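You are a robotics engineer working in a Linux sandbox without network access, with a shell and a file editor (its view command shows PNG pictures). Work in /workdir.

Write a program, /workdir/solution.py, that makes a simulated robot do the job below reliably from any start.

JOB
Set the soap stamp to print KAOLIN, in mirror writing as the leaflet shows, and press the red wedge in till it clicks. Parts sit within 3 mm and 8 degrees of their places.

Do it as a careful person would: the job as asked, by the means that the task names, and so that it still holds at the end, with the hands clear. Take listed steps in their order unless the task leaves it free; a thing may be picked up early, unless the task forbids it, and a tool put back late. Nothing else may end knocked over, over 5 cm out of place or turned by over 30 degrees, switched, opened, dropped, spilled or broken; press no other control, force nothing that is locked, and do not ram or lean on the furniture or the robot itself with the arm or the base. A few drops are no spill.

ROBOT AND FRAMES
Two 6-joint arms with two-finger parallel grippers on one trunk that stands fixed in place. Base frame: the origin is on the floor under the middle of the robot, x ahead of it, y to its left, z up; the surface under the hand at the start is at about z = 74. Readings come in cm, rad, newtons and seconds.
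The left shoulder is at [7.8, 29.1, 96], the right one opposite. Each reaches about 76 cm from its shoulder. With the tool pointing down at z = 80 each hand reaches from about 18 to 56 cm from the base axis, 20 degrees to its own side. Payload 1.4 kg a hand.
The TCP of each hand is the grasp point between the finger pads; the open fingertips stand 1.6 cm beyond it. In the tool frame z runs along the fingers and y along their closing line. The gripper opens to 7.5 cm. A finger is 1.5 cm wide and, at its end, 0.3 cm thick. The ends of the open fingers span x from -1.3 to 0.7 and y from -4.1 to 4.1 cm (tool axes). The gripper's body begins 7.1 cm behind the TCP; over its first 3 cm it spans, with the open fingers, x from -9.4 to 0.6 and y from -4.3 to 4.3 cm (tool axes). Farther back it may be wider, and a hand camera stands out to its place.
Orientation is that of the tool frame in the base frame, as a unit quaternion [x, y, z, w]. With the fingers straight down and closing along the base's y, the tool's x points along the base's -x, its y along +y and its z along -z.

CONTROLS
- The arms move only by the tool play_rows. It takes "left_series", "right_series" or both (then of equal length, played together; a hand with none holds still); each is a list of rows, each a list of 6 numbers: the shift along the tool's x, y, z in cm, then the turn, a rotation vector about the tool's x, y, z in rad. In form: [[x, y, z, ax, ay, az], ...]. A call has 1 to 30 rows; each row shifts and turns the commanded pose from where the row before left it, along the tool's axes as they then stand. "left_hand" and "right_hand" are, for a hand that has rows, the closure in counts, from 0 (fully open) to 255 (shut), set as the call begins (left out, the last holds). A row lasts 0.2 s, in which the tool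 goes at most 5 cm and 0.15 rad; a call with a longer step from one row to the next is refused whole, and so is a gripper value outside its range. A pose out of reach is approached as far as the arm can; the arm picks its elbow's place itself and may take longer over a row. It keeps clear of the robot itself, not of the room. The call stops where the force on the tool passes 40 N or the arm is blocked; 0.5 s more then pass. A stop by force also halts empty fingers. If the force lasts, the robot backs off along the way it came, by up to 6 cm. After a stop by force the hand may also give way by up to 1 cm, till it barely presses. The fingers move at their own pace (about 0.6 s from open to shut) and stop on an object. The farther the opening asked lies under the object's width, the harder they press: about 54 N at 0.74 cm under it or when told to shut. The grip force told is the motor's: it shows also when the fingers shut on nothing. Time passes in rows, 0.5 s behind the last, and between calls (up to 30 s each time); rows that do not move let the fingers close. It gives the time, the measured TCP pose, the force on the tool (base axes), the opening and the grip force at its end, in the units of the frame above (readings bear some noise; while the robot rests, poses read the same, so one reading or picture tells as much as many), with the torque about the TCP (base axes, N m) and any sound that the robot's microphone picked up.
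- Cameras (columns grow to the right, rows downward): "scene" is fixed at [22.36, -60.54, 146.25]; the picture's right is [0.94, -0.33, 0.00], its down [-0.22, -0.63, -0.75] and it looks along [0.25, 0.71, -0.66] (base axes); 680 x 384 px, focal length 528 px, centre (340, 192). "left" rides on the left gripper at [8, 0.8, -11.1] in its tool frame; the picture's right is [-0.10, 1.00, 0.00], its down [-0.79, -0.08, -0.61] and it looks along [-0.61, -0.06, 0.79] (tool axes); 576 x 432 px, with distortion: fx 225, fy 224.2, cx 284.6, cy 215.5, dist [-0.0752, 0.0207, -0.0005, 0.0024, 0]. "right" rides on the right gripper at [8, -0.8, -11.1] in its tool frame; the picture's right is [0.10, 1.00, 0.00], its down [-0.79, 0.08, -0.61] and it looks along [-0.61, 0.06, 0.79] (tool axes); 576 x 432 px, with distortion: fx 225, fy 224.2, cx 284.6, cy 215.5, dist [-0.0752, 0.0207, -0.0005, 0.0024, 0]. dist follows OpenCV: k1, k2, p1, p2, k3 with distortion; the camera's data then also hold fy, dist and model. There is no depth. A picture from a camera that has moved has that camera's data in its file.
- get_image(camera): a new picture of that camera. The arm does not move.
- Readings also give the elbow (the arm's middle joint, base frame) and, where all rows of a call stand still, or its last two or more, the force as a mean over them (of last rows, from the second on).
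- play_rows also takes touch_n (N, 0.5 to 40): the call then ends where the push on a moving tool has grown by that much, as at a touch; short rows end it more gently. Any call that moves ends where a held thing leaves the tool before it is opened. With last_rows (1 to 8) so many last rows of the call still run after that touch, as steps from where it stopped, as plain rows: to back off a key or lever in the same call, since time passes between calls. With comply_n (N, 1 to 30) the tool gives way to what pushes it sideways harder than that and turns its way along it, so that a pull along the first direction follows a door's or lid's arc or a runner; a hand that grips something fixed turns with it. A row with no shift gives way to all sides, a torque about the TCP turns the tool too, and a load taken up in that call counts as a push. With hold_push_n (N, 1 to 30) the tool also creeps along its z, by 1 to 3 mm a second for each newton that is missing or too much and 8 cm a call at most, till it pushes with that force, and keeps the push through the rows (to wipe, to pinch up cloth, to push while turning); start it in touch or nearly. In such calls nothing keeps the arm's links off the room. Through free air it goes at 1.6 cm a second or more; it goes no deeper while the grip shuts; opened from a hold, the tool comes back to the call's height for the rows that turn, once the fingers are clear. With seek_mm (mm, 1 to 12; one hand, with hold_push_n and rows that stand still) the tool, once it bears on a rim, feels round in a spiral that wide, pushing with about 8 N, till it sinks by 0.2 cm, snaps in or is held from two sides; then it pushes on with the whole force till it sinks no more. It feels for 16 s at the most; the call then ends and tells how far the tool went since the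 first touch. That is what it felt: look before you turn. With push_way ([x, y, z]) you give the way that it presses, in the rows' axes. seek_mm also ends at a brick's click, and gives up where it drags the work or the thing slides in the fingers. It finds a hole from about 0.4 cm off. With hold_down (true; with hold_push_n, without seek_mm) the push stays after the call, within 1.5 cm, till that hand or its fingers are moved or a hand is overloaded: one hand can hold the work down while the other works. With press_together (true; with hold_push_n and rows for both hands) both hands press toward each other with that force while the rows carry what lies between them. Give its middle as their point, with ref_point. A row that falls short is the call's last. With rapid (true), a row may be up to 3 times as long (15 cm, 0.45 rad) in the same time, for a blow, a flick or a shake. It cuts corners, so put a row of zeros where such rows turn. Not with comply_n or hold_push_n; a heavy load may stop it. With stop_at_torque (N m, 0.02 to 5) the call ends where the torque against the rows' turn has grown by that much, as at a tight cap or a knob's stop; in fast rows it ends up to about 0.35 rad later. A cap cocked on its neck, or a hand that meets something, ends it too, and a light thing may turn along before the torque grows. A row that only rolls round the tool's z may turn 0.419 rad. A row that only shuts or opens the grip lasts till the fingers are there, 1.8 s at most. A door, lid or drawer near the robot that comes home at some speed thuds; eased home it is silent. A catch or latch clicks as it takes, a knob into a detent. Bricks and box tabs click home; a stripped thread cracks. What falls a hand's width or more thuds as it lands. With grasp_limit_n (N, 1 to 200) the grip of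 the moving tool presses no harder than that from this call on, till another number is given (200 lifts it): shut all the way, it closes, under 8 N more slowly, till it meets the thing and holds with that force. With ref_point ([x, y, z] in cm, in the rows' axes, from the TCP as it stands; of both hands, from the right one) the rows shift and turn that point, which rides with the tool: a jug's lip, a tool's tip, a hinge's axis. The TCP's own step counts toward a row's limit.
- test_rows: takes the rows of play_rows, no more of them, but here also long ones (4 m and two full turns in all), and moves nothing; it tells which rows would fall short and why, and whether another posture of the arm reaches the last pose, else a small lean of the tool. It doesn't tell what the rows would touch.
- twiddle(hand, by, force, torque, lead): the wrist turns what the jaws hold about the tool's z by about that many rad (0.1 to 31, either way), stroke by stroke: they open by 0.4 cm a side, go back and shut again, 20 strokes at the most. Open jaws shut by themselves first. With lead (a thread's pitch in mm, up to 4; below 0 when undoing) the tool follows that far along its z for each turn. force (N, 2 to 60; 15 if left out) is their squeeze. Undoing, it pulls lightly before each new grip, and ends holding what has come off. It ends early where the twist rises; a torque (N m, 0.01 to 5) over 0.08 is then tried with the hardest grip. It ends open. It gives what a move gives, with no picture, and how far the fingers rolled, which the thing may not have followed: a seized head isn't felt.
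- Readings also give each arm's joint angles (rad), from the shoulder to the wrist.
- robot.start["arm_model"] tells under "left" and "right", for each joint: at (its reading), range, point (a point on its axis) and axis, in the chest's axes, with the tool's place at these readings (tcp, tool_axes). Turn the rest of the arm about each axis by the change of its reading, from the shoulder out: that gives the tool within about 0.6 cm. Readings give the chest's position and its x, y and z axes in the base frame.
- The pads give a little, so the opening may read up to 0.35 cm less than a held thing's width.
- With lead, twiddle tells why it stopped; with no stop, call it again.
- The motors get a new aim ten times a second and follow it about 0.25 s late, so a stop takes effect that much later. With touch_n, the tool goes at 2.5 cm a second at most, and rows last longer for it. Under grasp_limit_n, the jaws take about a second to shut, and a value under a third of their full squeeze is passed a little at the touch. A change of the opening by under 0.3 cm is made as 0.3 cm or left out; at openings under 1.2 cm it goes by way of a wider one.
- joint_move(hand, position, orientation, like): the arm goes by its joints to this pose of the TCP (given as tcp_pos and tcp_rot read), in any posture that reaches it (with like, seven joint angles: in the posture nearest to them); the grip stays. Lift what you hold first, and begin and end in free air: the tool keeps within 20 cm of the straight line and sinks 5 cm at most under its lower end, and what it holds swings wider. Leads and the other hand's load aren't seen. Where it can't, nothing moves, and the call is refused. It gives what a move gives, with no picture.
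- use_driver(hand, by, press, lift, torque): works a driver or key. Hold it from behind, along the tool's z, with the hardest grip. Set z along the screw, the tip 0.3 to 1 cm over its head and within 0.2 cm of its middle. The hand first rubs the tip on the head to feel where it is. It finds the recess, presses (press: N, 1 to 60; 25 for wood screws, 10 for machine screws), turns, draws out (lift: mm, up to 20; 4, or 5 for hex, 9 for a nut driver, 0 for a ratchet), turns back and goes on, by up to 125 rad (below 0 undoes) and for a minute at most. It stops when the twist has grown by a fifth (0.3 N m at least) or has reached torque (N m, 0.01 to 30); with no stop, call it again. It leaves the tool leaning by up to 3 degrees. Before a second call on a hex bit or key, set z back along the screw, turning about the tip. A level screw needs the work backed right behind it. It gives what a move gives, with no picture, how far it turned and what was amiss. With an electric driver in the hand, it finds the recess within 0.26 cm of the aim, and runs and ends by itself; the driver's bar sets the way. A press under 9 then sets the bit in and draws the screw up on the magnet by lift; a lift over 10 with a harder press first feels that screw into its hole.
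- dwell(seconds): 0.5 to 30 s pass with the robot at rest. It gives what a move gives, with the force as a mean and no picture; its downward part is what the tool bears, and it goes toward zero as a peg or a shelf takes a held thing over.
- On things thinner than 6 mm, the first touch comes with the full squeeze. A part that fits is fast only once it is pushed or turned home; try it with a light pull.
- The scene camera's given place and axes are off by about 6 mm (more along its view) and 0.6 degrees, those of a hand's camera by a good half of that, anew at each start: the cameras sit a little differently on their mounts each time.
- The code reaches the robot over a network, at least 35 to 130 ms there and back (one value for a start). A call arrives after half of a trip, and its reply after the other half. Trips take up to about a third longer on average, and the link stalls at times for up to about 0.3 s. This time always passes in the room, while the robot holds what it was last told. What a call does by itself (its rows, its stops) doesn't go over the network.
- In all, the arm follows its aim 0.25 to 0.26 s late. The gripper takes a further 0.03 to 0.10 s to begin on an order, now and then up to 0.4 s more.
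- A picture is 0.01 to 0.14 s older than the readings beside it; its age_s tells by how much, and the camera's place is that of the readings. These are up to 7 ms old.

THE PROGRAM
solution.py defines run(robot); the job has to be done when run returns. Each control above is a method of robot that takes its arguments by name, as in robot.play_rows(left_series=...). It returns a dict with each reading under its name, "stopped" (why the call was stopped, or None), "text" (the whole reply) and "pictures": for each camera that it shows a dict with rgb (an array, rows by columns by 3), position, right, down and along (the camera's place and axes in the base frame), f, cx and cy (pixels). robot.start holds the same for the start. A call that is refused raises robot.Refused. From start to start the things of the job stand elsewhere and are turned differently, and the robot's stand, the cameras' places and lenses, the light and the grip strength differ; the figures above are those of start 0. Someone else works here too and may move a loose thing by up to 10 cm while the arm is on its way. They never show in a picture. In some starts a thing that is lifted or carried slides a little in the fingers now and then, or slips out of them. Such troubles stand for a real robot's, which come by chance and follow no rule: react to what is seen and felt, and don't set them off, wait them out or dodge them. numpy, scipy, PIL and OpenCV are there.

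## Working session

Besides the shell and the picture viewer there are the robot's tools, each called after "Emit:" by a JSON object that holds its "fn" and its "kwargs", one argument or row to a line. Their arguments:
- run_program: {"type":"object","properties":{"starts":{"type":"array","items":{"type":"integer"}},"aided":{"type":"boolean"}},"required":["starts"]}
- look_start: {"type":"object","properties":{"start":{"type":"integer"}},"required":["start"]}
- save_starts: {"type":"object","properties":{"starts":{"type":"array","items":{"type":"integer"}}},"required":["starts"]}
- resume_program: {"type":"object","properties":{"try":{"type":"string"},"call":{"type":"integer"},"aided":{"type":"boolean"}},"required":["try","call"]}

Start 0 reads:
time_s: 0.0
left_tcp_pos: [30.01, 14.51, 99.62]
left_tcp_rot: [0.002, 1.0, -0.007, -0.002]
left_wrist_force: [0.6, 0.2, 0.1]
left_torque: [0.0, 0.03, 0.01]
left_gripper_width: 7.49
left_grasp_force: 0.1
left_joint angles: [0.492, 0.195, 0.0, 1.546, 1.396, 1.557, 0.489]
left_elbow: [12.28, 26.62, 121.89]
right_tcp_pos: [25.92, -8.08, 98.73]
right_tcp_rot: [-0.006, 1.0, 0.006, 0.0]
right_wrist_force: [-0.4, -0.2, 0.1]
right_torque: [-0.02, 0.02, -0.01]
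right_gripper_width: 7.49
right_grasp_force: 0.1
right_joint angles: [0.73, 0.204, 0.0, 1.571, 1.358, 1.56, 0.719]
right_elbow: [11.5, -25.1, 121.81]
chest position: [-0.0, -0.0, 96.0]
chest axes: [[1.0, 0.0004, 0.0], [-0.0004, 1.0, 0.0], [0.0, 0.0, 1.0]]
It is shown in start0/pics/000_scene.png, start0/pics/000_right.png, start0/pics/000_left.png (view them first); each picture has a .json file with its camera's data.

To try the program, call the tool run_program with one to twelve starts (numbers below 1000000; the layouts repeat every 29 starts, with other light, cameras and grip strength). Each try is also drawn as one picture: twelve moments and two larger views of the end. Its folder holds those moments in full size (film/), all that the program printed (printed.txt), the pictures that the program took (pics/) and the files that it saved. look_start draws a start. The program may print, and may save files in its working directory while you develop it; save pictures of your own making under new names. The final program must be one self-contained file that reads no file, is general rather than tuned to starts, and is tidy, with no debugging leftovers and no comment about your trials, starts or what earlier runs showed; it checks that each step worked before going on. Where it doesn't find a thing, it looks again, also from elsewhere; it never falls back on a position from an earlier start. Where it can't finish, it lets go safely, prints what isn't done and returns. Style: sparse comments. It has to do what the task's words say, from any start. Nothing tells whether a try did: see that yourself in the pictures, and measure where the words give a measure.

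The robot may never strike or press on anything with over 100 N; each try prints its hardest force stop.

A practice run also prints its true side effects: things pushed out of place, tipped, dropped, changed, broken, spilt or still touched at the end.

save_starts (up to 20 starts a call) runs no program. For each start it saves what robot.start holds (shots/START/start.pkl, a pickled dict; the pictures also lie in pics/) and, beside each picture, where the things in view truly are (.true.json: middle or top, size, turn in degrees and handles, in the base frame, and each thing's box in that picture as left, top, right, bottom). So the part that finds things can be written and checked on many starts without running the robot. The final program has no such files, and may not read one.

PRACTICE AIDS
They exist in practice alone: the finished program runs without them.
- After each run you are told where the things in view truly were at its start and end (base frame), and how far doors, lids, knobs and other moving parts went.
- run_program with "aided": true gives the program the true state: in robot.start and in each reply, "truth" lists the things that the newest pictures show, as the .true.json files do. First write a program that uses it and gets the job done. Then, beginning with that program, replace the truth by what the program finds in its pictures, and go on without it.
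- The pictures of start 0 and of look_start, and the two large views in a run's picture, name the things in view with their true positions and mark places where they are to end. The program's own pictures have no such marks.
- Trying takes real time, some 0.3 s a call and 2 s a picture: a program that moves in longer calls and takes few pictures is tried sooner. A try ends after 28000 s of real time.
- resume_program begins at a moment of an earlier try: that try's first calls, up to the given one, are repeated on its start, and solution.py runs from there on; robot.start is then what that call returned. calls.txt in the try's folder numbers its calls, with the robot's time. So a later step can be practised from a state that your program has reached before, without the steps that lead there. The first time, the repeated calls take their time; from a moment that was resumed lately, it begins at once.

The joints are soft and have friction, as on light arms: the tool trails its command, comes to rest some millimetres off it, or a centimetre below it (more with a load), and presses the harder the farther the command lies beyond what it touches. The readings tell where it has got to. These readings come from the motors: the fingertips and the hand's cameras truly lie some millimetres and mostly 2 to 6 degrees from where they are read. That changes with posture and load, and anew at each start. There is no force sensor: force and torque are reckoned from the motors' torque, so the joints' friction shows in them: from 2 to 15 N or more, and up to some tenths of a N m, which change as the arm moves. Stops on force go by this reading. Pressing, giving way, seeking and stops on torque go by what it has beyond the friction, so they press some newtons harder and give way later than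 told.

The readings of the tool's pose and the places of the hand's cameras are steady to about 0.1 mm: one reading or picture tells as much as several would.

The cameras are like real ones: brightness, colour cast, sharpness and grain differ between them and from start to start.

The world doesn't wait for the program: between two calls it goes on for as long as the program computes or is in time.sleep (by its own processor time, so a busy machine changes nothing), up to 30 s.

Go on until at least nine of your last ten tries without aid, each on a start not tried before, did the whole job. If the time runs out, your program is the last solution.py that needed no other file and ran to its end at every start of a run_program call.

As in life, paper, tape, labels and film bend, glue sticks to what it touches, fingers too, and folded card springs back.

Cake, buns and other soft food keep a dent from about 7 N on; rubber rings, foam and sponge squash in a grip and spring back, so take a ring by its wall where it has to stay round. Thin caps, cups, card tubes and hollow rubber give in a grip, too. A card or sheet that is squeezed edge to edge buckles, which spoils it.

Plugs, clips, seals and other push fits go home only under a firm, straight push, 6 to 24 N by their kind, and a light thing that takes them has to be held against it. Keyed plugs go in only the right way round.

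```bash
cd /workdir; ls -laR . | head -50; cat start0/pics/*.json; nproc; free -g; python3 -V; pip list 2>/dev/null
```

```text
.:
total 16
drwxr-xr-x  4 agent agent 4096 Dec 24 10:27 .
drwxr-xr-x 22 root  root  4096 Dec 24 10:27 ..
drwxr-xr-x  2 agent agent 4096 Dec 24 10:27 pics
drwxr-xr-x  3 agent agent 4096 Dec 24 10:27 start0

./pics:
total 8
drwxr-xr-x 2 agent agent 4096 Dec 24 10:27 .
drwxr-xr-x 4 agent agent 4096 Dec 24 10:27 ..

./start0:
total 12
drwxr-xr-x 3 agent agent 4096 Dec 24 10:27 .
drwxr-xr-x 4 agent agent 4096 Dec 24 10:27 ..
drwxr-xr-x 2 agent agent 4096 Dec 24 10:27 pics

./start0/pics:
total 1080
drwxr-xr-x 2 agent agent   4096 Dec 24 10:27 .
drwxr-xr-x 3 agent agent   4096 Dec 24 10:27 ..
-rw-r--r-- 1 agent agent    276 Jan  1  1970 000_left.json
-rw-r--r-- 1 agent agent 320631 Jan  1  1970 000_left.png
-rw-r--r-- 1 agent agent    273 Jan  1  1970 000_right.json
-rw-r--r-- 1 agent agent 327217 Jan  1  1970 000_right.png
-rw-r--r-- 1 agent agent    196 Jan  1  1970 000_scene.json
-rw-r--r-- 1 agent agent 431860 Jan  1  1970 000_scene.png
{"position": [22.07, 15.39, 110.69], "right": [0.1039, 0.9945, -0.0128], "down": [0.7895, -0.0746, 0.6093], "along": [0.605, -0.0734, -0.7929], "f": 225.0, "cx": 284.6, "cy": 215.5, "fy": 224.2, "dist": [-0.0752, 0.0207, -0.0005, 0.0024, 0], "model": "radial", "age_s": 0.028}{"position": [17.86, -9.19, 109.75], "right": [-0.1069, 0.9942, 0.0138], "down": [0.7874, 0.0762, 0.6117], "along": [0.607, 0.0763, -0.791], "f": 225.0, "cx": 284.6, "cy": 215.5, "fy": 224.2, "dist": [-0.0752, 0.0207, -0.0005, 0.0024, 0], "model": "radial", "age_s": 0.049}{"position": [22.36, -60.54, 146.25], "right": [0.9445, -0.3284, 0.0], "down": [-0.2177, -0.626, -0.7488], "along": [0.2459, 0.7072, -0.6628], "f": 527.5, "cx": 340.0, "cy":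 192.0, "age_s": 0.102}2
               total        used        free      shared  buff/cache   available
Mem:               3           0           3           0           0           3
Swap:              0           0           0
Python 3.13.15
```

View /workdir/start0/pics/000_scene.png

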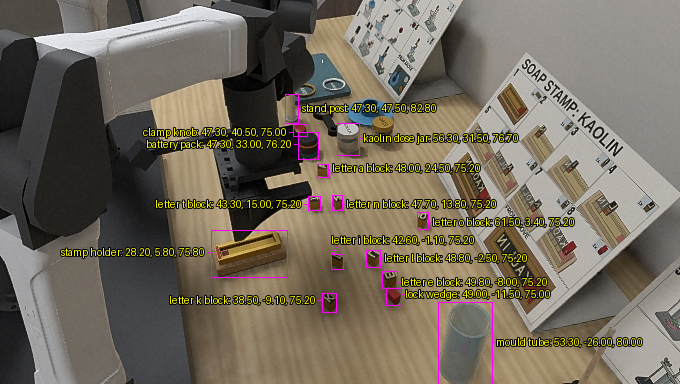

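View /workdir/start0/pics/000_right.png

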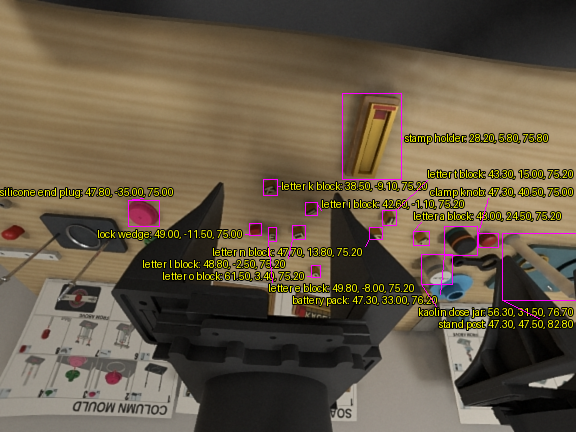

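View /workdir/start0/pics/000_left.png

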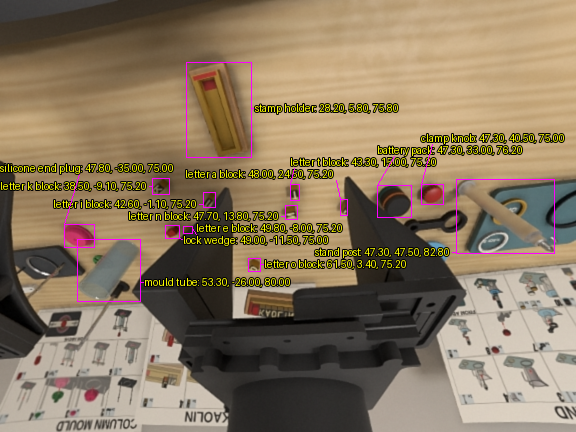

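Emit:
{"fn": "save_starts", "kwargs": {
  "starts": [0,1,2,3,4,5,6,7,8,9,10,11,12,13,14,15,16,17,18,19]
}}

```text
shots/0: start.pkl, pics/000_scene.true.json, pics/000_right.true.json, pics/000_left.true.json
shots/1: start.pkl, pics/000_scene.true.json, pics/000_right.true.json, pics/000_left.true.json
shots/2: start.pkl, pics/000_scene.true.json, pics/000_right.true.json, pics/000_left.true.json
shots/3: start.pkl, pics/000_scene.true.json, pics/000_right.true.json, pics/000_left.true.json
shots/4: start.pkl, pics/000_scene.true.json, pics/000_right.true.json, pics/000_left.true.json
shots/5: start.pkl, pics/000_scene.true.json, pics/000_right.true.json, pics/000_left.true.json
shots/6: start.pkl, pics/000_scene.true.json, pics/000_right.true.json, pics/000_left.true.json
shots/7: start.pkl, pics/000_scene.true.json, pics/000_right.true.json, pics/000_left.true.json
shots/8: start.pkl, pics/000_scene.true.json, pics/000_right.true.json, pics/000_left.true.json
shots/9: start.pkl, pics/000_scene.true.json, pics/000_right.true.json, pics/000_left.true.json
shots/10: start.pkl, pics/000_scene.true.json, pics/000_right.true.json, pics/000_left.true.json
shots/11: start.pkl, pics/000_scene.true.json, pics/000_right.true.json, pics/000_left.true.json
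shots/12: start.pkl, pics/000_scene.true.json, pics/000_right.true.json, pics/000_left.true.json
shots/13: start.pkl, pics/000_scene.true.json, pics/000_right.true.json, pics/000_left.true.json
shots/14: start.pkl, pics/000_scene.true.json, pics/000_right.true.json, pics/000_left.true.json
shots/15: start.pkl, pics/000_scene.true.json, pics/000_right.true.json, pics/000_left.true.json
shots/16: start.pkl, pics/000_scene.true.json, pics/000_right.true.json, pics/000_left.true.json
shots/17: start.pkl, pics/000_scene.true.json, pics/000_right.true.json, pics/000_left.true.json
shots/18: start.pkl, pics/000_scene.true.json, pics/000_right.true.json, pics/000_left.true.json
shots/19: start.pkl, pics/000_scene.true.json, pics/000_right.true.json, pics/000_left.true.json
```

```bash
cd /workdir; ls -R shots | head -40; python3 -c "
import numpy, scipy, cv2, PIL; print(numpy.__version__, scipy.__version__, cv2.__version__, PIL.__version__)"; python3 -c "help('modules')" 2>/dev/null | tail -80; which gcc g++ cc; fc-list | head
```

```text
shots:
0
1
10
11
12
13
14
15
16
17
18
19
2
3
4
5
6
7
8
9

shots/0:
pics
start.pkl

shots/0/pics:
000_left.json
000_left.png
000_left.true.json
000_right.json
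000_right.png
000_right.true.json
000_scene.json
000_scene.png
000_scene.true.json

shots/1:
pics
start.pkl
2.3.5 1.16.1 4.12.0 12.3.0
__future__          _string             fileinput           resource
__hello__           _strptime           fnmatch             rlcompleter
__phello__          _struct             fractions           robot_link
_abc                _suggestions        fsspec              runpy
_aix_support        _symtable           ftplib              sched
_android_support    _sysconfig          functools           scipy
_apple_support      _sysconfigdata__linux_x86_64-linux-gnu gc                  secrets
_ast                _testbuffer         genericpath         select
_asyncio            _testcapi           getopt              selectors
_bisect             _testclinic         getpass             shelve
_blake2             _testclinic_limited gettext             shlex
_bz2                _testexternalinspection glfw                shutil
_codecs             _testimportmultiple glob                signal
_codecs_cn          _testinternalcapi   graphlib            site
_codecs_hk          _testlimitedcapi    grp                 smtplib
_codecs_iso2022     _testmultiphase     gzip                socket
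_codecs_jp          _testsinglephase    hashlib             socketserver
_codecs_kr          _thread             heapq               sqlite3
_codecs_tw          _threading_local    hmac                sre_compile
_collections        _tokenize           html                sre_constants
_collections_abc    _tracemalloc        http                sre_parse
_colorize           _typing             idlelib             ssl
_compat_pickle      _uuid               imaplib             stat
_compression        _warnings           importlib           statistics
_contextvars        _weakref            importlib_resources string
_csv                _weakrefset         inspect             stringprep
_ctypes             _xxtestfuzz         io                  struct
_ctypes_test        _zoneinfo           ipaddress           subprocess
_curses             abc                 itertools           symtable
_curses_panel       absl                json                sys
_datetime           antigravity         keyword             sysconfig
_dbm                argparse            linecache           syslog
_decimal            array               locale              tabnanny
_elementtree        ast                 logging             tarfile
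_functools          asyncio             lzma                tempfile
_gdbm               atexit              mailbox             termios
_hashlib            base64              marshal             test
_heapq              bdb                 math                textwrap
_imp                binascii            mimetypes           this
_interpchannels     bisect              mmap                threading
_interpqueues       builtins            modulefinder        time
_interpreters       bz2                 mujoco              timeit
_io                 cProfile            multiprocessing     tkinter
_ios_support        calendar            netrc               token
_json               cmath               ntpath              tokenize
_locale             cmd                 nturl2path          tomllib
_lsprof             code                numbers             trace
_lzma               codecs              numpy               traceback
_markupbase         codeop              opcode              tracemalloc
_md5                collections         operator            tty
_multibytecodec     colorsys            optparse            turtle
_multiprocessing    compileall          os                  turtledemo
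_opcode             concurrent          pathlib             types
_opcode_metadata    configparser        pdb                 typing
_operator           contextlib          pickle              typing_extensions
_osx_support        contextvars         pickletools         unicodedata
_pickle             copy                pkgutil             unittest
_posixshmem         copyreg             platform            urllib
_posixsubprocess    csv                 plistlib            uuid
_py_abc             ctypes              poplib              venv
_pydatetime         curses              posix               warnings
_pydecimal          cv2                 posixpath           wave
_pyio               dataclasses         pprint              weakref
_pylong             datetime            profile             webbrowser
_pyrepl             dbm                 pstats              wsgiref
_queue              decimal             pty                 xml
_random             difflib             pwd                 xmlrpc
_sha1               dis                 py_compile          xxlimited
_sha2               doctest             pyclbr              xxlimited_35
_sha3               email               pydoc               xxsubtype
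_signal             encodings           pydoc_data          zipapp
_sitebuiltins       ensurepip           pyexpat             zipfile
_socket             enum                queue               zipimport
_sqlite3            errno               quopri              zipp
_sre                etils               random              zlib
_ssl                faulthandler        re                  zoneinfo

Enter any module name to get more help.  Or, type "modules spam" to search
for modules whose name or summary contain the string "spam".
which: no gcc in (/usr/local/sbin:/usr/local/bin:/usr/sbin:/usr/bin:/sbin:/bin)
which: no g++ in (/usr/local/sbin:/usr/local/bin:/usr/sbin:/usr/bin:/sbin:/bin)
which: no cc in (/usr/local/sbin:/usr/local/bin:/usr/sbin:/usr/bin:/sbin:/bin)
bash: fc-list: command not found
```

```bash
cd /workdir; cat shots/0/pics/000_scene.true.json; echo; python3 -c "
import pickle
d=pickle.load(open('shots/0/start.pkl','rb'))
for k,v in d.items():
    if k=='pictures':
        for c,p in v.items(): print(c,{a:(b if a!='rgb' else b.shape) for a,b in p.items()})
    else: print(k,v)
"
```

```text
{"time_s": 0.0, "things": [{"name": "stamp holder", "centre": [28.2, 5.8, 75.8], "size": [12.6, 5.2, 3.6], "yaw": -178.0, "tilt": 0, "foot_top_z": [74.0, 77.6], "box": [211, 230, 287, 277]}, {"name": "letter n block", "centre": [47.7, 13.8, 75.2], "size": [1.4, 2.0, 2.4], "yaw": -176.0, "tilt": 0, "foot_top_z": [74.0, 76.4], "box": [332, 195, 342, 210]}, {"name": "letter i block", "centre": [42.6, -1.1, 75.2], "size": [1.0, 2.0, 2.4], "yaw": 41.0, "tilt": 0, "foot_top_z": [74.0, 76.4], "box": [331, 254, 343, 269]}, {"name": "letter l block", "centre": [48.8, -2.5, 75.2], "size": [1.4, 2.0, 2.4], "yaw": -149.0, "tilt": 0, "foot_top_z": [74.0, 76.4], "box": [366, 250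, 380, 267]}, {"name": "letter o block", "centre": [61.5, 3.4, 75.2], "size": [1.4, 2.0, 2.4], "yaw": -46.0, "tilt": 0, "foot_top_z": [74.0, 76.4], "box": [417, 212, 428, 229]}, {"name": "letter a block", "centre": [48.0, 24.5, 75.2], "size": [1.4, 2.0, 2.4], "yaw": 64.0, "tilt": 0, "foot_top_z": [74.0, 76.4], "box": [317, 164, 328, 177]}, {"name": "letter k block", "centre": [38.5, -9.1, 75.2], "size": [1.4, 2.0, 2.4], "yaw": -153.0, "tilt": 0, "foot_top_z": [74.0, 76.4], "box": [322, 293, 336, 312]}, {"name": "lock wedge", "centre": [49.0, -11.5, 75.0], "size": [1.4, 2.0, 2.1], "yaw": -163.0, "tilt": 0, "foot_top_z": [74.0, 76.1], "box": [386, 288, 401, 305]}, {"name": "letter t block", "centre": [43.3, 15.0, 75.2], "size": [1.4, 2.0, 2.4], "yaw": -90.0, "tilt": 0, "foot_top_z": [74.0, 76.4], "box": [308, 196, 320, 210]}, {"name": "letter e block", "centre": [49.8, -8.0, 75.2], "size": [1.4, 2.0, 2.4], "yaw": -90.0, "tilt": 0, "foot_top_z": [74.0, 76.4], "box": [382, 271, 397, 288]}, {"name": "battery pack", "centre": [47.3, 33.0, 76.2], "size": [4.6, 4.6, 4.4], "yaw": -90.0, "tilt": 0, "foot_top_z": [74.0, 78.4], "box": [298, 132, 318, 159]}, {"name": "mould tube", "centre": [53.3, -26.0, 80.0], "size": [5.8, 5.8, 12.0], "yaw": -90.0, "tilt": 0, "foot_top_z": [74.0, 86.0], "box": [438, 302, 492, 384]}, {"name": "kaolin dose jar", "centre": [56.3, 31.5, 76.7], "size": [4.8, 4.8, 5.5], "yaw": -90.0, "tilt": 0, "foot_top_z": [74.0, 79.5], "box": [337, 123, 359, 155]}, {"name": "clamp knob", "centre": [47.3, 40.5, 75.0], "size": [3.3, 3.3, 2.1], "yaw": -90.0, "tilt": 0, "foot_top_z": [74.0, 76.1], "box": [293, 124, 307, 136]}, {"name": "stand post", "centre": [47.3, 47.5, 82.8], "size": [3.2, 3.2, 17.6], "yaw": -90.0, "tilt": 0, "foot_top_z": [74.0, 91.5], "box": [285, 94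, 298, 123]}, {"name": "silicone end plug", "centre": [47.8, -35.0, 75.0], "size": [6.2, 6.2, 2.0], "yaw": -90.0, "tilt": 0, "foot_top_z": [74.0, 76.0]}]}
stopped None
text time_s: 0.0
left_tcp_pos: [30.01, 14.51, 99.62]
left_tcp_rot: [0.002, 1.0, -0.007, -0.002]
left_wrist_force: [0.6, 0.2, 0.1]
left_torque: [0.0, 0.03, 0.01]
left_gripper_width: 7.49
left_grasp_force: 0.1
left_joint angles: [0.492, 0.195, 0.0, 1.546, 1.396, 1.557, 0.489]
left_elbow: [12.28, 26.62, 121.89]
right_tcp_pos: [25.92, -8.08, 98.73]
right_tcp_rot: [-0.006, 1.0, 0.006, 0.0]
right_wrist_force: [-0.4, -0.2, 0.1]
right_torque: [-0.02, 0.02, -0.01]
right_gripper_width: 7.49
right_grasp_force: 0.1
right_joint angles: [0.73, 0.204, 0.0, 1.571, 1.358, 1.56, 0.719]
right_elbow: [11.5, -25.1, 121.81]
chest position: [-0.0, -0.0, 96.0]
chest axes: [[1.0, 0.0004, 0.0], [-0.0004, 1.0, 0.0], [0.0, 0.0, 1.0]]
time_s 0.0
left_tcp_pos [30.01, 14.51, 99.62]
left_tcp_rot [0.002, 1.0, -0.007, -0.002]
left_wrist_force [0.6, 0.2, 0.1]
left_torque [0.0, 0.03, 0.01]
left_gripper_width 7.49
left_grasp_force 0.1
left_joint angles [0.492, 0.195, 0.0, 1.546, 1.396, 1.557, 0.489]
left_elbow [12.28, 26.62, 121.89]
right_tcp_pos [25.92, -8.08, 98.73]
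right_tcp_rot [-0.006, 1.0, 0.006, 0.0]
right_wrist_force [-0.4, -0.2, 0.1]
right_torque [-0.02, 0.02, -0.01]
right_gripper_width 7.49
right_grasp_force 0.1
right_joint angles [0.73, 0.204, 0.0, 1.571, 1.358, 1.56, 0.719]
right_elbow [11.5, -25.1, 121.81]
chest position [-0.0, -0.0, 96.0]
chest axes [[1.0, 0.0004, 0.0], [-0.0004, 1.0, 0.0], [0.0, 0.0, 1.0]]
scene {'position': array([ 22.36, -60.54, 146.25]), 'right': array([ 0.9445, -0.3284,  0.    ]), 'down': array([-0.2177, -0.626 , -0.7488]), 'along': array([ 0.2459,  0.7072, -0.6628]), 'f': 527.5, 'cx': 340.0, 'cy': 192.0, 'age_s': 0.102, 'rgb': (384, 680, 3)}
right {'position': array([ 17.86,  -9.19, 109.75]), 'right': array([-0.1069,  0.9942,  0.0138]), 'down': array([0.7874, 0.0762, 0.6117]), 'along': array([ 0.607 ,  0.0763, -0.791 ]), 'f': 225.0, 'cx': 284.6, 'cy': 215.5, 'fy': 224.2, 'dist': array([-0.0752,  0.0207, -0.0005,  0.0024,  0.    ]), 'model': 'radial', 'age_s': 0.049, 'rgb': (432, 576, 3)}
left {'position': array([ 22.07,  15.39, 110.69]), 'right': array([ 0.1039,  0.9945, -0.0128]), 'down': array([ 0.7895, -0.0746,  0.6093]), 'along': array([ 0.605 , -0.0734, -0.7929]), 'f': 225.0, 'cx': 284.6, 'cy': 215.5, 'fy': 224.2, 'dist': array([-0.0752,  0.0207, -0.0005,  0.0024,  0.    ]), 'model': 'radial', 'age_s': 0.028, 'rgb': (432, 576, 3)}
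arm_model {'left': {'at': [0.49253, 0.19583, 0.0, 1.54619, 1.39626, 1.55736, 0.48782], 'range': [[-2.58309, 3.01942], [-1.53589, 2.05949], [0.0, 0.0], [0.03491, 3.05433], [-1.53589, 1.53589], [0.03491, 3.10669], [-2.05949, 2.05949]], 'point': [[6.0, 30.0, -4.09], [7.76, 29.05, 0.0], [7.76, 29.05, 0.0], [12.29, 26.62, 25.9], [34.46, 14.73, 27.63], [37.96, 12.85, 20.24], [34.47, 14.67, 16.7]], 'axis': [[0.0, 0.0, -1.0], [0.4728, 0.8812, 0.0], [0.0, 0.0, 0.0], [0.4728, 0.8812, 0.0], [0.4728, 0.8812, 0.0], [0.8812, -0.4728, 0.0033], [0.0035, 0.0134, 0.9999]], 'slides': [False, False, False, False, False, False, False], 'tcp': [30.03, 14.51, 3.62], 'tool_axes': [[-1.0, 0.0046, 0.0034], [0.0046, 0.9999, -0.0134], [-0.0035, -0.0134, -0.9999]]}, 'right': {'at': [0.7299, 0.20473, 0.0, 1.57045, 1.35839, 1.56102, 0.71908], 'range': [[-2.58309, 3.01942], [-1.53589, 2.05949], [0.0, 0.0], [0.03491, 3.05433], [-1.53589, 1.53589], [0.03491, 3.10669], [-2.05949, 2.05949]], 'point': [[6.0, -30.0, -4.09], [7.49, -28.66, 0.0], [7.49, -28.66, 0.0], [11.49, -25.09, 25.85], [30.27, -8.28, 26.75], [33.26, -5.6, 19.38], [30.32, -8.19, 15.82]], 'axis': [[0.0, 0.0, 1.0], [-0.6669, 0.7452, 0.0], [0.0, 0.0, 0.0], [-0.6669, 0.7452, 0.0], [-0.6669, 0.7452, 0.0], [-0.7452, -0.6668, -0.008], [-0.0005, 0.0126, -0.9999]], 'slides': [False, False, False, False, False, False, False], 'tcp': [25.91, -8.08, 2.73], 'tool_axes': [[-0.9999, -0.011, 0.0004], [-0.011, 0.9999, 0.0126], [-0.0005, 0.0126, -0.9999]]}}
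```

Emit:
{"fn": "save_starts", "kwargs": {
  "starts": [20,21,22,23,24,25,26,27,28]
}}

```text
shots/20: start.pkl, pics/000_scene.true.json, pics/000_right.true.json, pics/000_left.true.json
shots/21: start.pkl, pics/000_scene.true.json, pics/000_right.true.json, pics/000_left.true.json
shots/22: start.pkl, pics/000_scene.true.json, pics/000_right.true.json, pics/000_left.true.json
shots/23: start.pkl, pics/000_scene.true.json, pics/000_right.true.json, pics/000_left.true.json
shots/24: start.pkl, pics/000_scene.true.json, pics/000_right.true.json, pics/000_left.true.json
shots/25: start.pkl, pics/000_scene.true.json, pics/000_right.true.json, pics/000_left.true.json
shots/26: start.pkl, pics/000_scene.true.json, pics/000_right.true.json, pics/000_left.true.json
shots/27: start.pkl, pics/000_scene.true.json, pics/000_right.true.json, pics/000_left.true.json
shots/28: start.pkl, pics/000_scene.true.json, pics/000_right.true.json, pics/000_left.true.json
```

```bash
cd /workdir; mkdir -p tmp; python3 -c "
import pickle,cv2,numpy as np,json
d=pickle.load(open('shots/0/start.pkl','rb'))
im=d['pictures']['scene']['rgb'][...,::-1]
cv2.imwrite('tmp/a.png',cv2.resize(im[40:340,420:680],None,fx=4,fy=4,interpolation=cv2.INTER_CUBIC))
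cv2.imwrite('tmp/b.png',cv2.resize(im[150:330,190:450],None,fx=5,fy=5,interpolation=cv2.INTER_CUBIC))
for s in range(29):
    T={}
    for c in ['scene','left','right']:
        for t in json.load(open(f'shots/{s}/pics/000_{c}.true.json'))['things']: T[t['name']]=t
    print(s,' | '.join('%s %.0f,%.0f,%.0f'%(n.replace('letter ','').replace(' block','').replace('stamp ','').replace('lock ',''),t['centre'][0],t['centre'][1],t['yaw']) for n,t in sorted(T.items()) if 'letter' in n or 'stamp' in n or 'wedge' in n), T['stamp holder']['foot_top_z'], T['stamp holder']['size'])
"
```

```text
0 a 48,24,64 | e 50,-8,-90 | i 43,-1,41 | k 38,-9,-153 | l 49,-2,-149 | n 48,14,-176 | o 62,3,-46 | t 43,15,-90 | wedge 49,-12,-163 | holder 28,6,-178 [74.0, 77.6] [12.6, 5.2, 3.6]
1 a 54,3,22 | e 50,-13,-90 | i 57,0,-6 | k 45,2,8 | l 48,-3,158 | n 62,-6,10 | o 51,-9,54 | t 43,10,-90 | wedge 41,25,-41 | holder 32,3,71 [74.0, 77.6] [12.6, 5.2, 3.6]
2 a 56,10,170 | e 50,-8,-90 | i 49,10,-178 | k 54,2,-110 | l 52,7,159 | n 44,3,-163 | o 52,-15,-46 | t 43,15,-90 | wedge 62,5,66 | holder 36,-4,89 [74.0, 77.6] [12.6, 5.2, 3.6]
3 a 53,32,-171 | e 55,7,-90 | i 52,11,-18 | k 59,20,179 | l 53,25,42 | n 36,28,-126 | o 63,7,-10 | t 48,30,-90 | wedge 39,-0,-9 | holder 41,18,157 [74.0, 77.6] [12.6, 5.2, 3.6]
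4 a 38,17,-42 | e 55,-8,-90 | i 49,-9,-39 | k 35,-7,-160 | l 63,1,5 | n 41,4,-123 | o 43,-1,142 | t 48,15,-90 | wedge 55,15,115 | holder 51,7,-12 [74.0, 77.6] [12.6, 5.2, 3.6]
5 a 49,-8,-171 | e 50,-3,-90 | i 44,-8,57 | k 59,-9,-15 | l 34,17,13 | n 51,32,-40 | o 52,6,-39 | t 43,20,-90 | wedge 54,-2,-166 | holder 56,21,66 [74.0, 77.6] [12.6, 5.2, 3.6]
6 a 34,15,178 | e 50,-3,-90 | i 59,-14,-109 | k 45,16,82 | l 34,30,-108 | n 54,8,69 | o 61,18,145 | t 43,20,-90 | wedge 58,13,-43 | holder 44,6,-99 [74.0, 77.6] [12.6, 5.2, 3.6]
7 a 49,21,-122 | e 50,-3,-90 | i 33,-5,-93 | k 37,1,-165 | l 54,-6,-79 | n 41,-1,120 | o 62,18,105 | t 43,20,-90 | wedge 42,25,-16 | holder 48,8,-179 [74.0, 77.6] [12.6, 5.2, 3.6]
8 a 60,23,-107 | e 55,-8,-90 | i 58,-4,98 | k 35,-0,-106 | l 34,-12,-5 | n 57,16,39 | o 45,-15,-52 | t 48,15,-90 | wedge 60,6,13 | holder 46,6,-128 [74.0, 77.6] [12.6, 5.2, 3.6]
9 a 49,19,-177 | e 50,-3,-90 | i 63,9,-124 | k 46,-6,9 | l 53,3,-25 | n 49,15,141 | o 54,24,134 | t 43,20,-90 | wedge 34,3,-47 | holder 44,6,-97 [74.0, 77.6] [12.6, 5.2, 3.6]
10 a 38,40,-117 | e 50,7,-90 | i 54,9,115 | k 39,9,-136 | l 47,30,64 | n 40,20,49 | o 55,31,-153 | t 43,30,-90 | wedge 51,22,147 | holder 34,-2,25 [74.0, 77.6] [12.6, 5.2, 3.6]
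11 a 43,-4,0 | e 50,-13,-90 | i 50,-5,-95 | k 55,-23,-4 | l 44,-17,-115 | n 42,-10,151 | o 34,-20,-120 | t 43,10,-90 | wedge 38,-7,3 | holder 52,5,-101 [74.0, 77.6] [12.6, 5.2, 3.6]
12 a 58,14,-119 | e 55,7,-90 | i 48,17,84 | k 46,26,36 | l 56,33,89 | n 52,13,-121 | o 36,16,-133 | t 48,30,-90 | wedge 39,28,-78 | holder 63,2,-98 [74.0, 77.6] [12.6, 5.2, 3.6]
13 a 58,-11,123 | e 50,-13,-90 | i 54,-4,-154 | k 38,0,6 | l 53,12,150 | n 33,5,5 | o 34,-19,131 | wedge 56,18,-132 | holder 40,-10,-21 [74.0, 77.6] [12.6, 5.2, 3.6]
14 a 42,21,-72 | i 40,8,147 | k 49,16,-33 | l 60,-3,-12 | n 52,-20,87 | o 38,-1,136 | t 48,10,-90 | wedge 47,-24,91 | holder 49,-3,-33 [74.0, 77.6] [12.6, 5.2, 3.6]
15 a 42,36,82 | e 50,-3,-90 | i 41,25,-79 | k 43,-14,-131 | l 50,11,-112 | n 24,18,61 | o 61,10,-66 | t 43,20,-90 | wedge 28,11,17 | holder 39,9,-14 [74.0, 77.6] [12.6, 5.2, 3.6]
16 a 52,19,-57 | e 55,-8,-90 | i 52,-3,94 | k 38,8,-111 | l 49,0,64 | n 70,2,-173 | o 43,-4,88 | t 48,15,-90 | wedge 35,16,-177 | holder 36,-18,66 [74.0, 77.6] [12.6, 5.2, 3.6]
17 a 46,2,-31 | e 50,-8,-90 | i 38,5,69 | k 59,2,-143 | l 44,-3,179 | n 30,16,-6 | o 55,9,177 | wedge 54,2,-58 | holder 35,-13,27 [74.0, 77.6] [12.6, 5.2, 3.6]
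18 a 52,18,-95 | e 50,7,-90 | i 31,16,-178 | k 55,-2,127 | l 60,15,150 | n 47,11,-134 | o 35,30,87 | t 43,30,-90 | wedge 45,16,-115 | holder 40,24,179 [74.0, 77.6] [12.6, 5.2, 3.6]
19 a 47,22,-168 | e 50,2,-90 | i 47,7,168 | k 52,14,76 | l 56,25,150 | n 48,18,149 | o 40,17,-25 | t 43,25,-90 | wedge 52,-10,-144 | holder 59,2,121 [74.0, 77.6] [12.6, 5.2, 3.6]
20 a 44,-4,-136 | e 50,-3,-90 | i 61,10,-33 | k 30,-12,85 | l 62,28,-16 | n 33,6,-85 | o 36,-0,170 | t 43,20,-90 | wedge 54,9,-130 | holder 30,18,112 [74.0, 77.6] [12.6, 5.2, 3.6]
21 a 56,0,-88 | e 50,2,-90 | i 59,10,-1 | k 45,2,136 | l 28,29,115 | n 35,36,151 | o 32,0,-152 | t 43,25,-90 | wedge 37,21,150 | holder 46,12,106 [74.0, 77.6] [12.6, 5.2, 3.6]
22 a 45,6,104 | e 50,-8,-90 | i 59,11,113 | k 53,-15,76 | l 62,6,-136 | n 47,-4,126 | o 44,-12,75 | t 43,15,-90 | wedge 61,14,-84 | holder 30,19,82 [74.0, 77.6] [12.6, 5.2, 3.6]
23 a 63,-8,73 | e 50,-13,-90 | i 60,-19,174 | k 54,2,44 | l 40,17,82 | n 48,-17,-12 | o 54,12,-141 | t 43,10,-90 | wedge 34,2,-165 | holder 45,-1,78 [74.0, 77.6] [12.6, 5.2, 3.6]
24 a 39,34,0 | e 55,-3,-90 | i 50,-6,-69 | k 64,23,-26 | l 67,18,92 | n 45,7,92 | o 48,1,-108 | t 48,20,-90 | wedge 58,28,-43 | holder 54,16,-92 [74.0, 77.6] [12.6, 5.2, 3.6]
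25 a 40,24,2 | e 50,-8,-90 | i 45,-14,25 | k 50,-13,-54 | l 49,-1,155 | n 35,17,46 | o 59,10,-51 | t 43,15,-90 | wedge 41,-18,-137 | holder 25,10,88 [74.0, 77.6] [12.6, 5.2, 3.6]
26 a 35,-0,-98 | e 50,-3,-90 | i 55,-12,-96 | k 52,-9,-180 | l 45,14,-120 | n 48,3,-160 | o 41,10,25 | t 43,20,-90 | wedge 45,-6,-35 | holder 55,17,157 [74.0, 77.6] [12.6, 5.2, 3.6]
27 a 42,21,171 | e 55,2,-90 | i 45,5,125 | k 70,10,-63 | l 60,32,53 | n 39,14,97 | o 53,8,-124 | t 48,25,-90 | wedge 55,-7,48 | holder 54,16,152 [74.0, 77.6] [12.6, 5.2, 3.6]
28 a 30,28,-34 | e 50,-3,-90 | i 52,5,92 | k 56,15,69 | l 49,16,-45 | n 45,5,153 | o 32,18,-179 | t 43,20,-90 | wedge 29,-12,0 | holder 35,8,128 [74.0, 77.6] [12.6, 5.2, 3.6]
```

View /workdir/tmp/a.png

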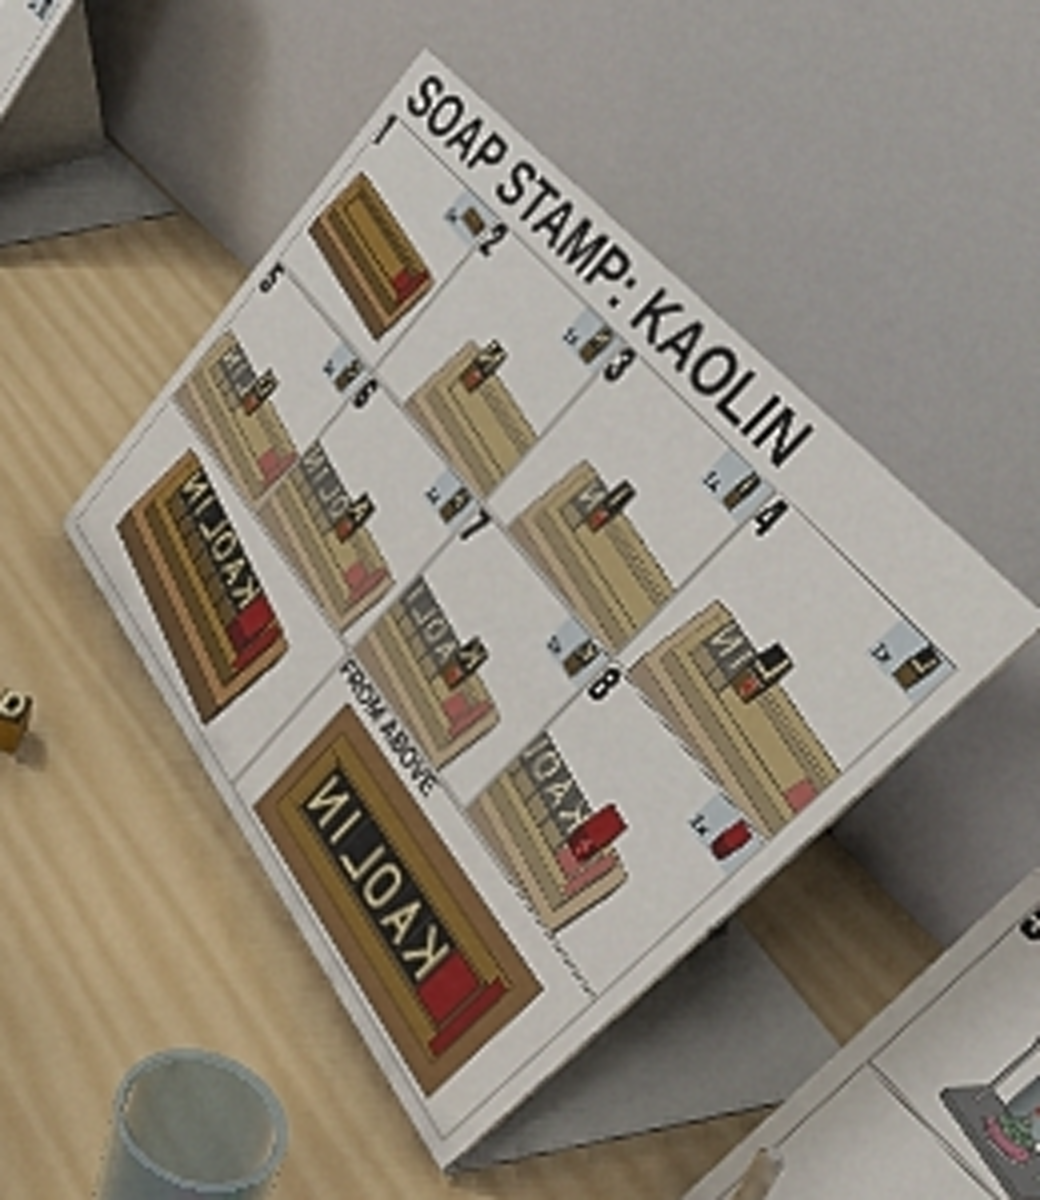

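View /workdir/tmp/b.png

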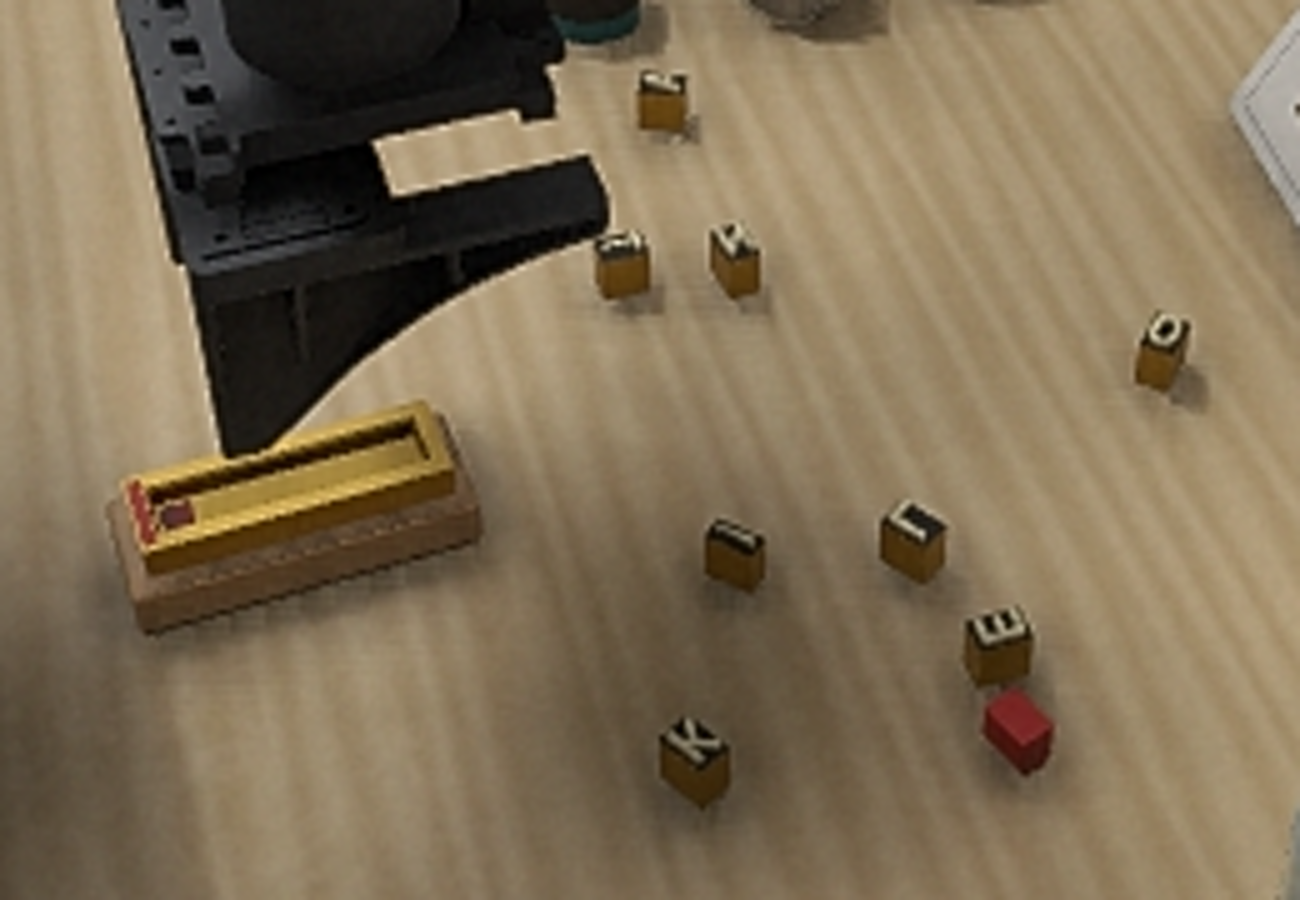

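Emit:
{"fn": "look_start", "kwargs": {
  "start": 4
}}

```text
time_s: 0.0
left_tcp_pos: [29.86, 14.92, 102.08]
left_tcp_rot: [0.003, 1.0, -0.005, -0.001]
left_wrist_force: [-0.1, -0.2, -0.6]
left_torque: [-0.01, 0.0, 0.04]
left_gripper_width: 7.51
left_grasp_force: 0.1
left_joint angles: [0.485, 0.194, 0.0, 1.45, 1.496, 1.56, 0.478]
left_elbow: [12.29, 26.7, 121.91]
right_tcp_pos: [31.05, -11.76, 96.55]
right_tcp_rot: [-0.004, 1.0, 0.006, -0.002]
right_wrist_force: [-0.4, 0.3, 0.5]
right_torque: [-0.01, 0.01, 0.02]
right_gripper_width: 7.51
right_grasp_force: 0.0
right_joint angles: [0.55, 0.283, 0.0, 1.56, 1.295, 1.559, 0.541]
right_elbow: [13.97, -25.1, 121.43]
chest position: [0.01, 0.01, 96.0]
chest axes: [[1.0, 0.0, 0.0], [0.0, 1.0, 0.0], [0.0, 0.0, 1.0]]
pictures: runs/003_start4/pics/000_scene.png, runs/003_start4/pics/000_right.png, runs/003_start4/pics/000_left.png
```

```bash
cd /workdir; python3 -c "
import pickle,cv2,numpy as np,json
ims=[]
for s in range(1,13):
    d=pickle.load(open(f'shots/{s}/start.pkl','rb'))
    ims.append(d['pictures']['scene']['rgb'][...,::-1])
cv2.imwrite('tmp/a.png',np.vstack([np.hstack(ims[i*3:i*3+3]) for i in range(4)]))
for s in range(29):
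    d=pickle.load(open(f'shots/{s}/start.pkl','rb'))
    p=d['pictures']
    print(s,d['left_tcp_pos'],d['right_tcp_pos'],d['chest position'],p['scene']['position'],p['scene']['f'],p['left']['f'],p['right']['f'],p['left']['dist'],d['left_gripper_width'])
"
```

```text
0 [30.01, 14.51, 99.62] [25.92, -8.08, 98.73] [-0.0, -0.0, 96.0] [ 22.36 -60.54 146.25] 527.5 225.0 225.0 [-0.0752  0.0207 -0.0005  0.0024  0.    ] 7.49
1 [30.65, 13.85, 100.19] [29.87, -14.46, 100.93] [-0.0, -0.01, 96.0] [ 32.21 -74.69 135.67] 527.5 225.0 225.0 [-0.0752  0.0207 -0.0005  0.0024  0.    ] 7.49
2 [31.19, 11.21, 96.49] [30.75, -12.57, 99.42] [-0.01, -0.01, 95.98] [  9.33 -85.72 164.61] 527.5 225.0 225.0 [-0.0752  0.0207 -0.0005  0.0024  0.    ] 7.5
3 [29.84, 25.7, 96.39] [26.65, -6.03, 96.46] [0.02, 0.01, 96.0] [ 30.98  82.81 133.23] 527.5 225.0 225.0 [-0.0752  0.0207 -0.0005  0.0024  0.    ] 7.5
4 [29.86, 14.92, 102.08] [31.05, -11.76, 96.55] [0.01, 0.01, 96.0] [ 11.09  89.63 168.14] 527.5 225.0 225.0 [-0.0752  0.0207 -0.0005  0.0024  0.    ] 7.51
5 [27.59, 18.78, 101.49] [30.81, -12.46, 96.5] [0.01, 0.01, 96.0] [ 33.11 -35.42 157.88] 527.5 225.0 225.0 [-0.0752  0.0207 -0.0005  0.0024  0.    ] 7.5
6 [35.12, 18.64, 96.42] [31.01, -11.86, 98.61] [-0.01, 0.01, 96.01] [ 17.64  66.86 135.96] 512.3 225.0 225.0 [-0.0752  0.0207 -0.0005  0.0024  0.    ] 7.51
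7 [33.1, 21.76, 96.4] [31.6, -10.18, 96.58] [0.01, 0.01, 96.01] [ 18.24 110.81 155.55] 527.5 225.0 225.0 [-0.0752  0.0207 -0.0005  0.0024  0.    ] 7.5
8 [26.89, 45.39, 100.1] [29.7, -15.06, 96.49] [0.0, 0.01, 95.99] [  7.94 -81.65 167.7 ] 527.5 225.0 225.0 [-0.0752  0.0207 -0.0005  0.0024  0.    ] 7.49
9 [31.93, 23.15, 99.57] [31.49, -10.32, 96.44] [-0.01, -0.01, 96.0] [  7.37  68.51 134.12] 527.5 225.0 225.0 [-0.0752  0.0207 -0.0005  0.0024  0.    ] 7.5
10 [22.68, 50.42, 96.23] [25.93, -7.88, 99.47] [-0.01, 0.0, 96.01] [ 18.67   5.66 172.45] 377.4 225.0 225.0 [-0.0752  0.0207 -0.0005  0.0024  0.    ] 7.51
11 [26.71, 4.51, 96.63] [29.79, -14.69, 99.42] [-0.01, -0.0, 95.98] [ 14.48 -63.76 144.13] 527.5 225.0 225.0 [-0.0752  0.0207 -0.0005  0.0024  0.    ] 7.5
12 [34.62, 27.29, 98.81] [26.66, -6.28, 100.12] [0.0, 0.01, 96.02] [ 18.89  90.15 178.96] 527.5 225.0 225.0 [-0.0752  0.0207 -0.0005  0.0024  0.    ] 7.49
13 [29.0, 41.6, 96.27] [30.86, -24.53, 96.45] [-0.02, -0.01, 96.0] [  8.07   2.86 170.69] 426.0 225.0 225.0 [-0.0752  0.0207 -0.0005  0.0024  0.    ] 7.49
14 [29.02, 16.52, 101.76] [27.35, -44.56, 98.29] [0.01, -0.01, 95.99] [ 21.61  55.42 136.32] 504.3 225.0 225.0 [-0.0752  0.0207 -0.0005  0.0024  0.    ] 7.49
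15 [35.68, 26.53, 96.44] [31.53, -10.26, 96.56] [-0.0, 0.0, 96.0] [ 20.52   1.77 168.41] 388.7 225.0 225.0 [-0.0752  0.0207 -0.0005  0.0024  0.    ] 7.5
16 [27.04, 4.38, 99.38] [34.92, -18.24, 96.52] [-0.01, -0.02, 96.02] [ 35.1   68.38 140.74] 527.5 225.0 225.0 [-0.0752  0.0207 -0.0005  0.0024  0.    ] 7.49
17 [26.89, 45.3, 99.49] [29.23, -16.05, 101.46] [0.01, 0.0, 96.02] [ 26.83 -58.07 139.3 ] 527.5 225.0 225.0 [-0.0752  0.0207 -0.0005  0.0024  0.    ] 7.51
18 [31.01, 34.99, 96.41] [26.98, 0.18, 96.61] [-0.03, 0.0, 96.0] [ 14.08  23.06 171.11] 391.7 225.0 225.0 [-0.0752  0.0207 -0.0005  0.0024  0.    ] 7.5
19 [32.85, 21.77, 98.82] [26.19, -6.95, 100.53] [0.0, 0.02, 95.99] [ 30.04 -38.77 155.06] 527.5 225.0 225.0 [-0.0752  0.0207 -0.0005  0.0024  0.    ] 7.5
20 [32.96, 21.72, 96.38] [26.83, -5.66, 96.45] [0.01, -0.01, 96.01] [ 22.34  74.83 143.31] 527.5 225.0 225.0 [-0.0752  0.0207 -0.0005  0.0024  0.    ] 7.5
21 [35.05, 18.32, 96.55] [31.47, -10.92, 96.52] [-0.02, -0.0, 96.0] [-25.58  95.9  149.19] 527.5 225.0 225.0 [-0.0752  0.0207 -0.0005  0.0024  0.    ] 7.49
22 [35.03, 23.02, 96.53] [30.65, -12.66, 96.5] [-0.02, -0.01, 96.0] [ 17.24 -60.47 141.03] 527.5 225.0 225.0 [-0.0752  0.0207 -0.0005  0.0024  0.    ] 7.49
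23 [31.36, 11.0, 96.58] [24.75, -11.03, 101.96] [0.01, 0.0, 95.99] [ 31.31  54.76 144.46] 504.8 225.0 225.0 [-0.0752  0.0207 -0.0005  0.0024  0.    ] 7.51
24 [28.57, 17.45, 100.14] [32.03, -9.22, 96.52] [0.01, -0.02, 95.99] [ 33.36  59.54 151.78] 473.4 225.0 225.0 [-0.0752  0.0207 -0.0005  0.0024  0.    ] 7.5
25 [31.46, 10.47, 96.58] [31.02, -11.84, 96.52] [-0.01, -0.02, 96.0] [ 36.08  58.2  158.94] 527.5 225.0 225.0 [-0.0752  0.0207 -0.0005  0.0024  0.    ] 7.5
26 [30.29, 14.04, 101.69] [27.6, -44.29, 96.33] [-0.01, -0.02, 96.0] [ 24.66 -55.42 159.5 ] 527.5 225.0 225.0 [-0.0752  0.0207 -0.0005  0.0024  0.    ] 7.49
27 [28.57, 17.03, 101.72] [26.97, -3.27, 96.58] [0.0, 0.01, 96.0] [ 23.53  58.12 152.21] 527.5 225.0 225.0 [-0.0752  0.0207 -0.0005  0.0024  0.    ] 7.49
28 [32.53, 22.2, 96.48] [27.16, -1.75, 96.54] [0.02, 0.02, 96.01] [ 24.16  77.06 131.32] 527.5 225.0 225.0 [-0.0752  0.0207 -0.0005  0.0024  0.    ] 7.49
```

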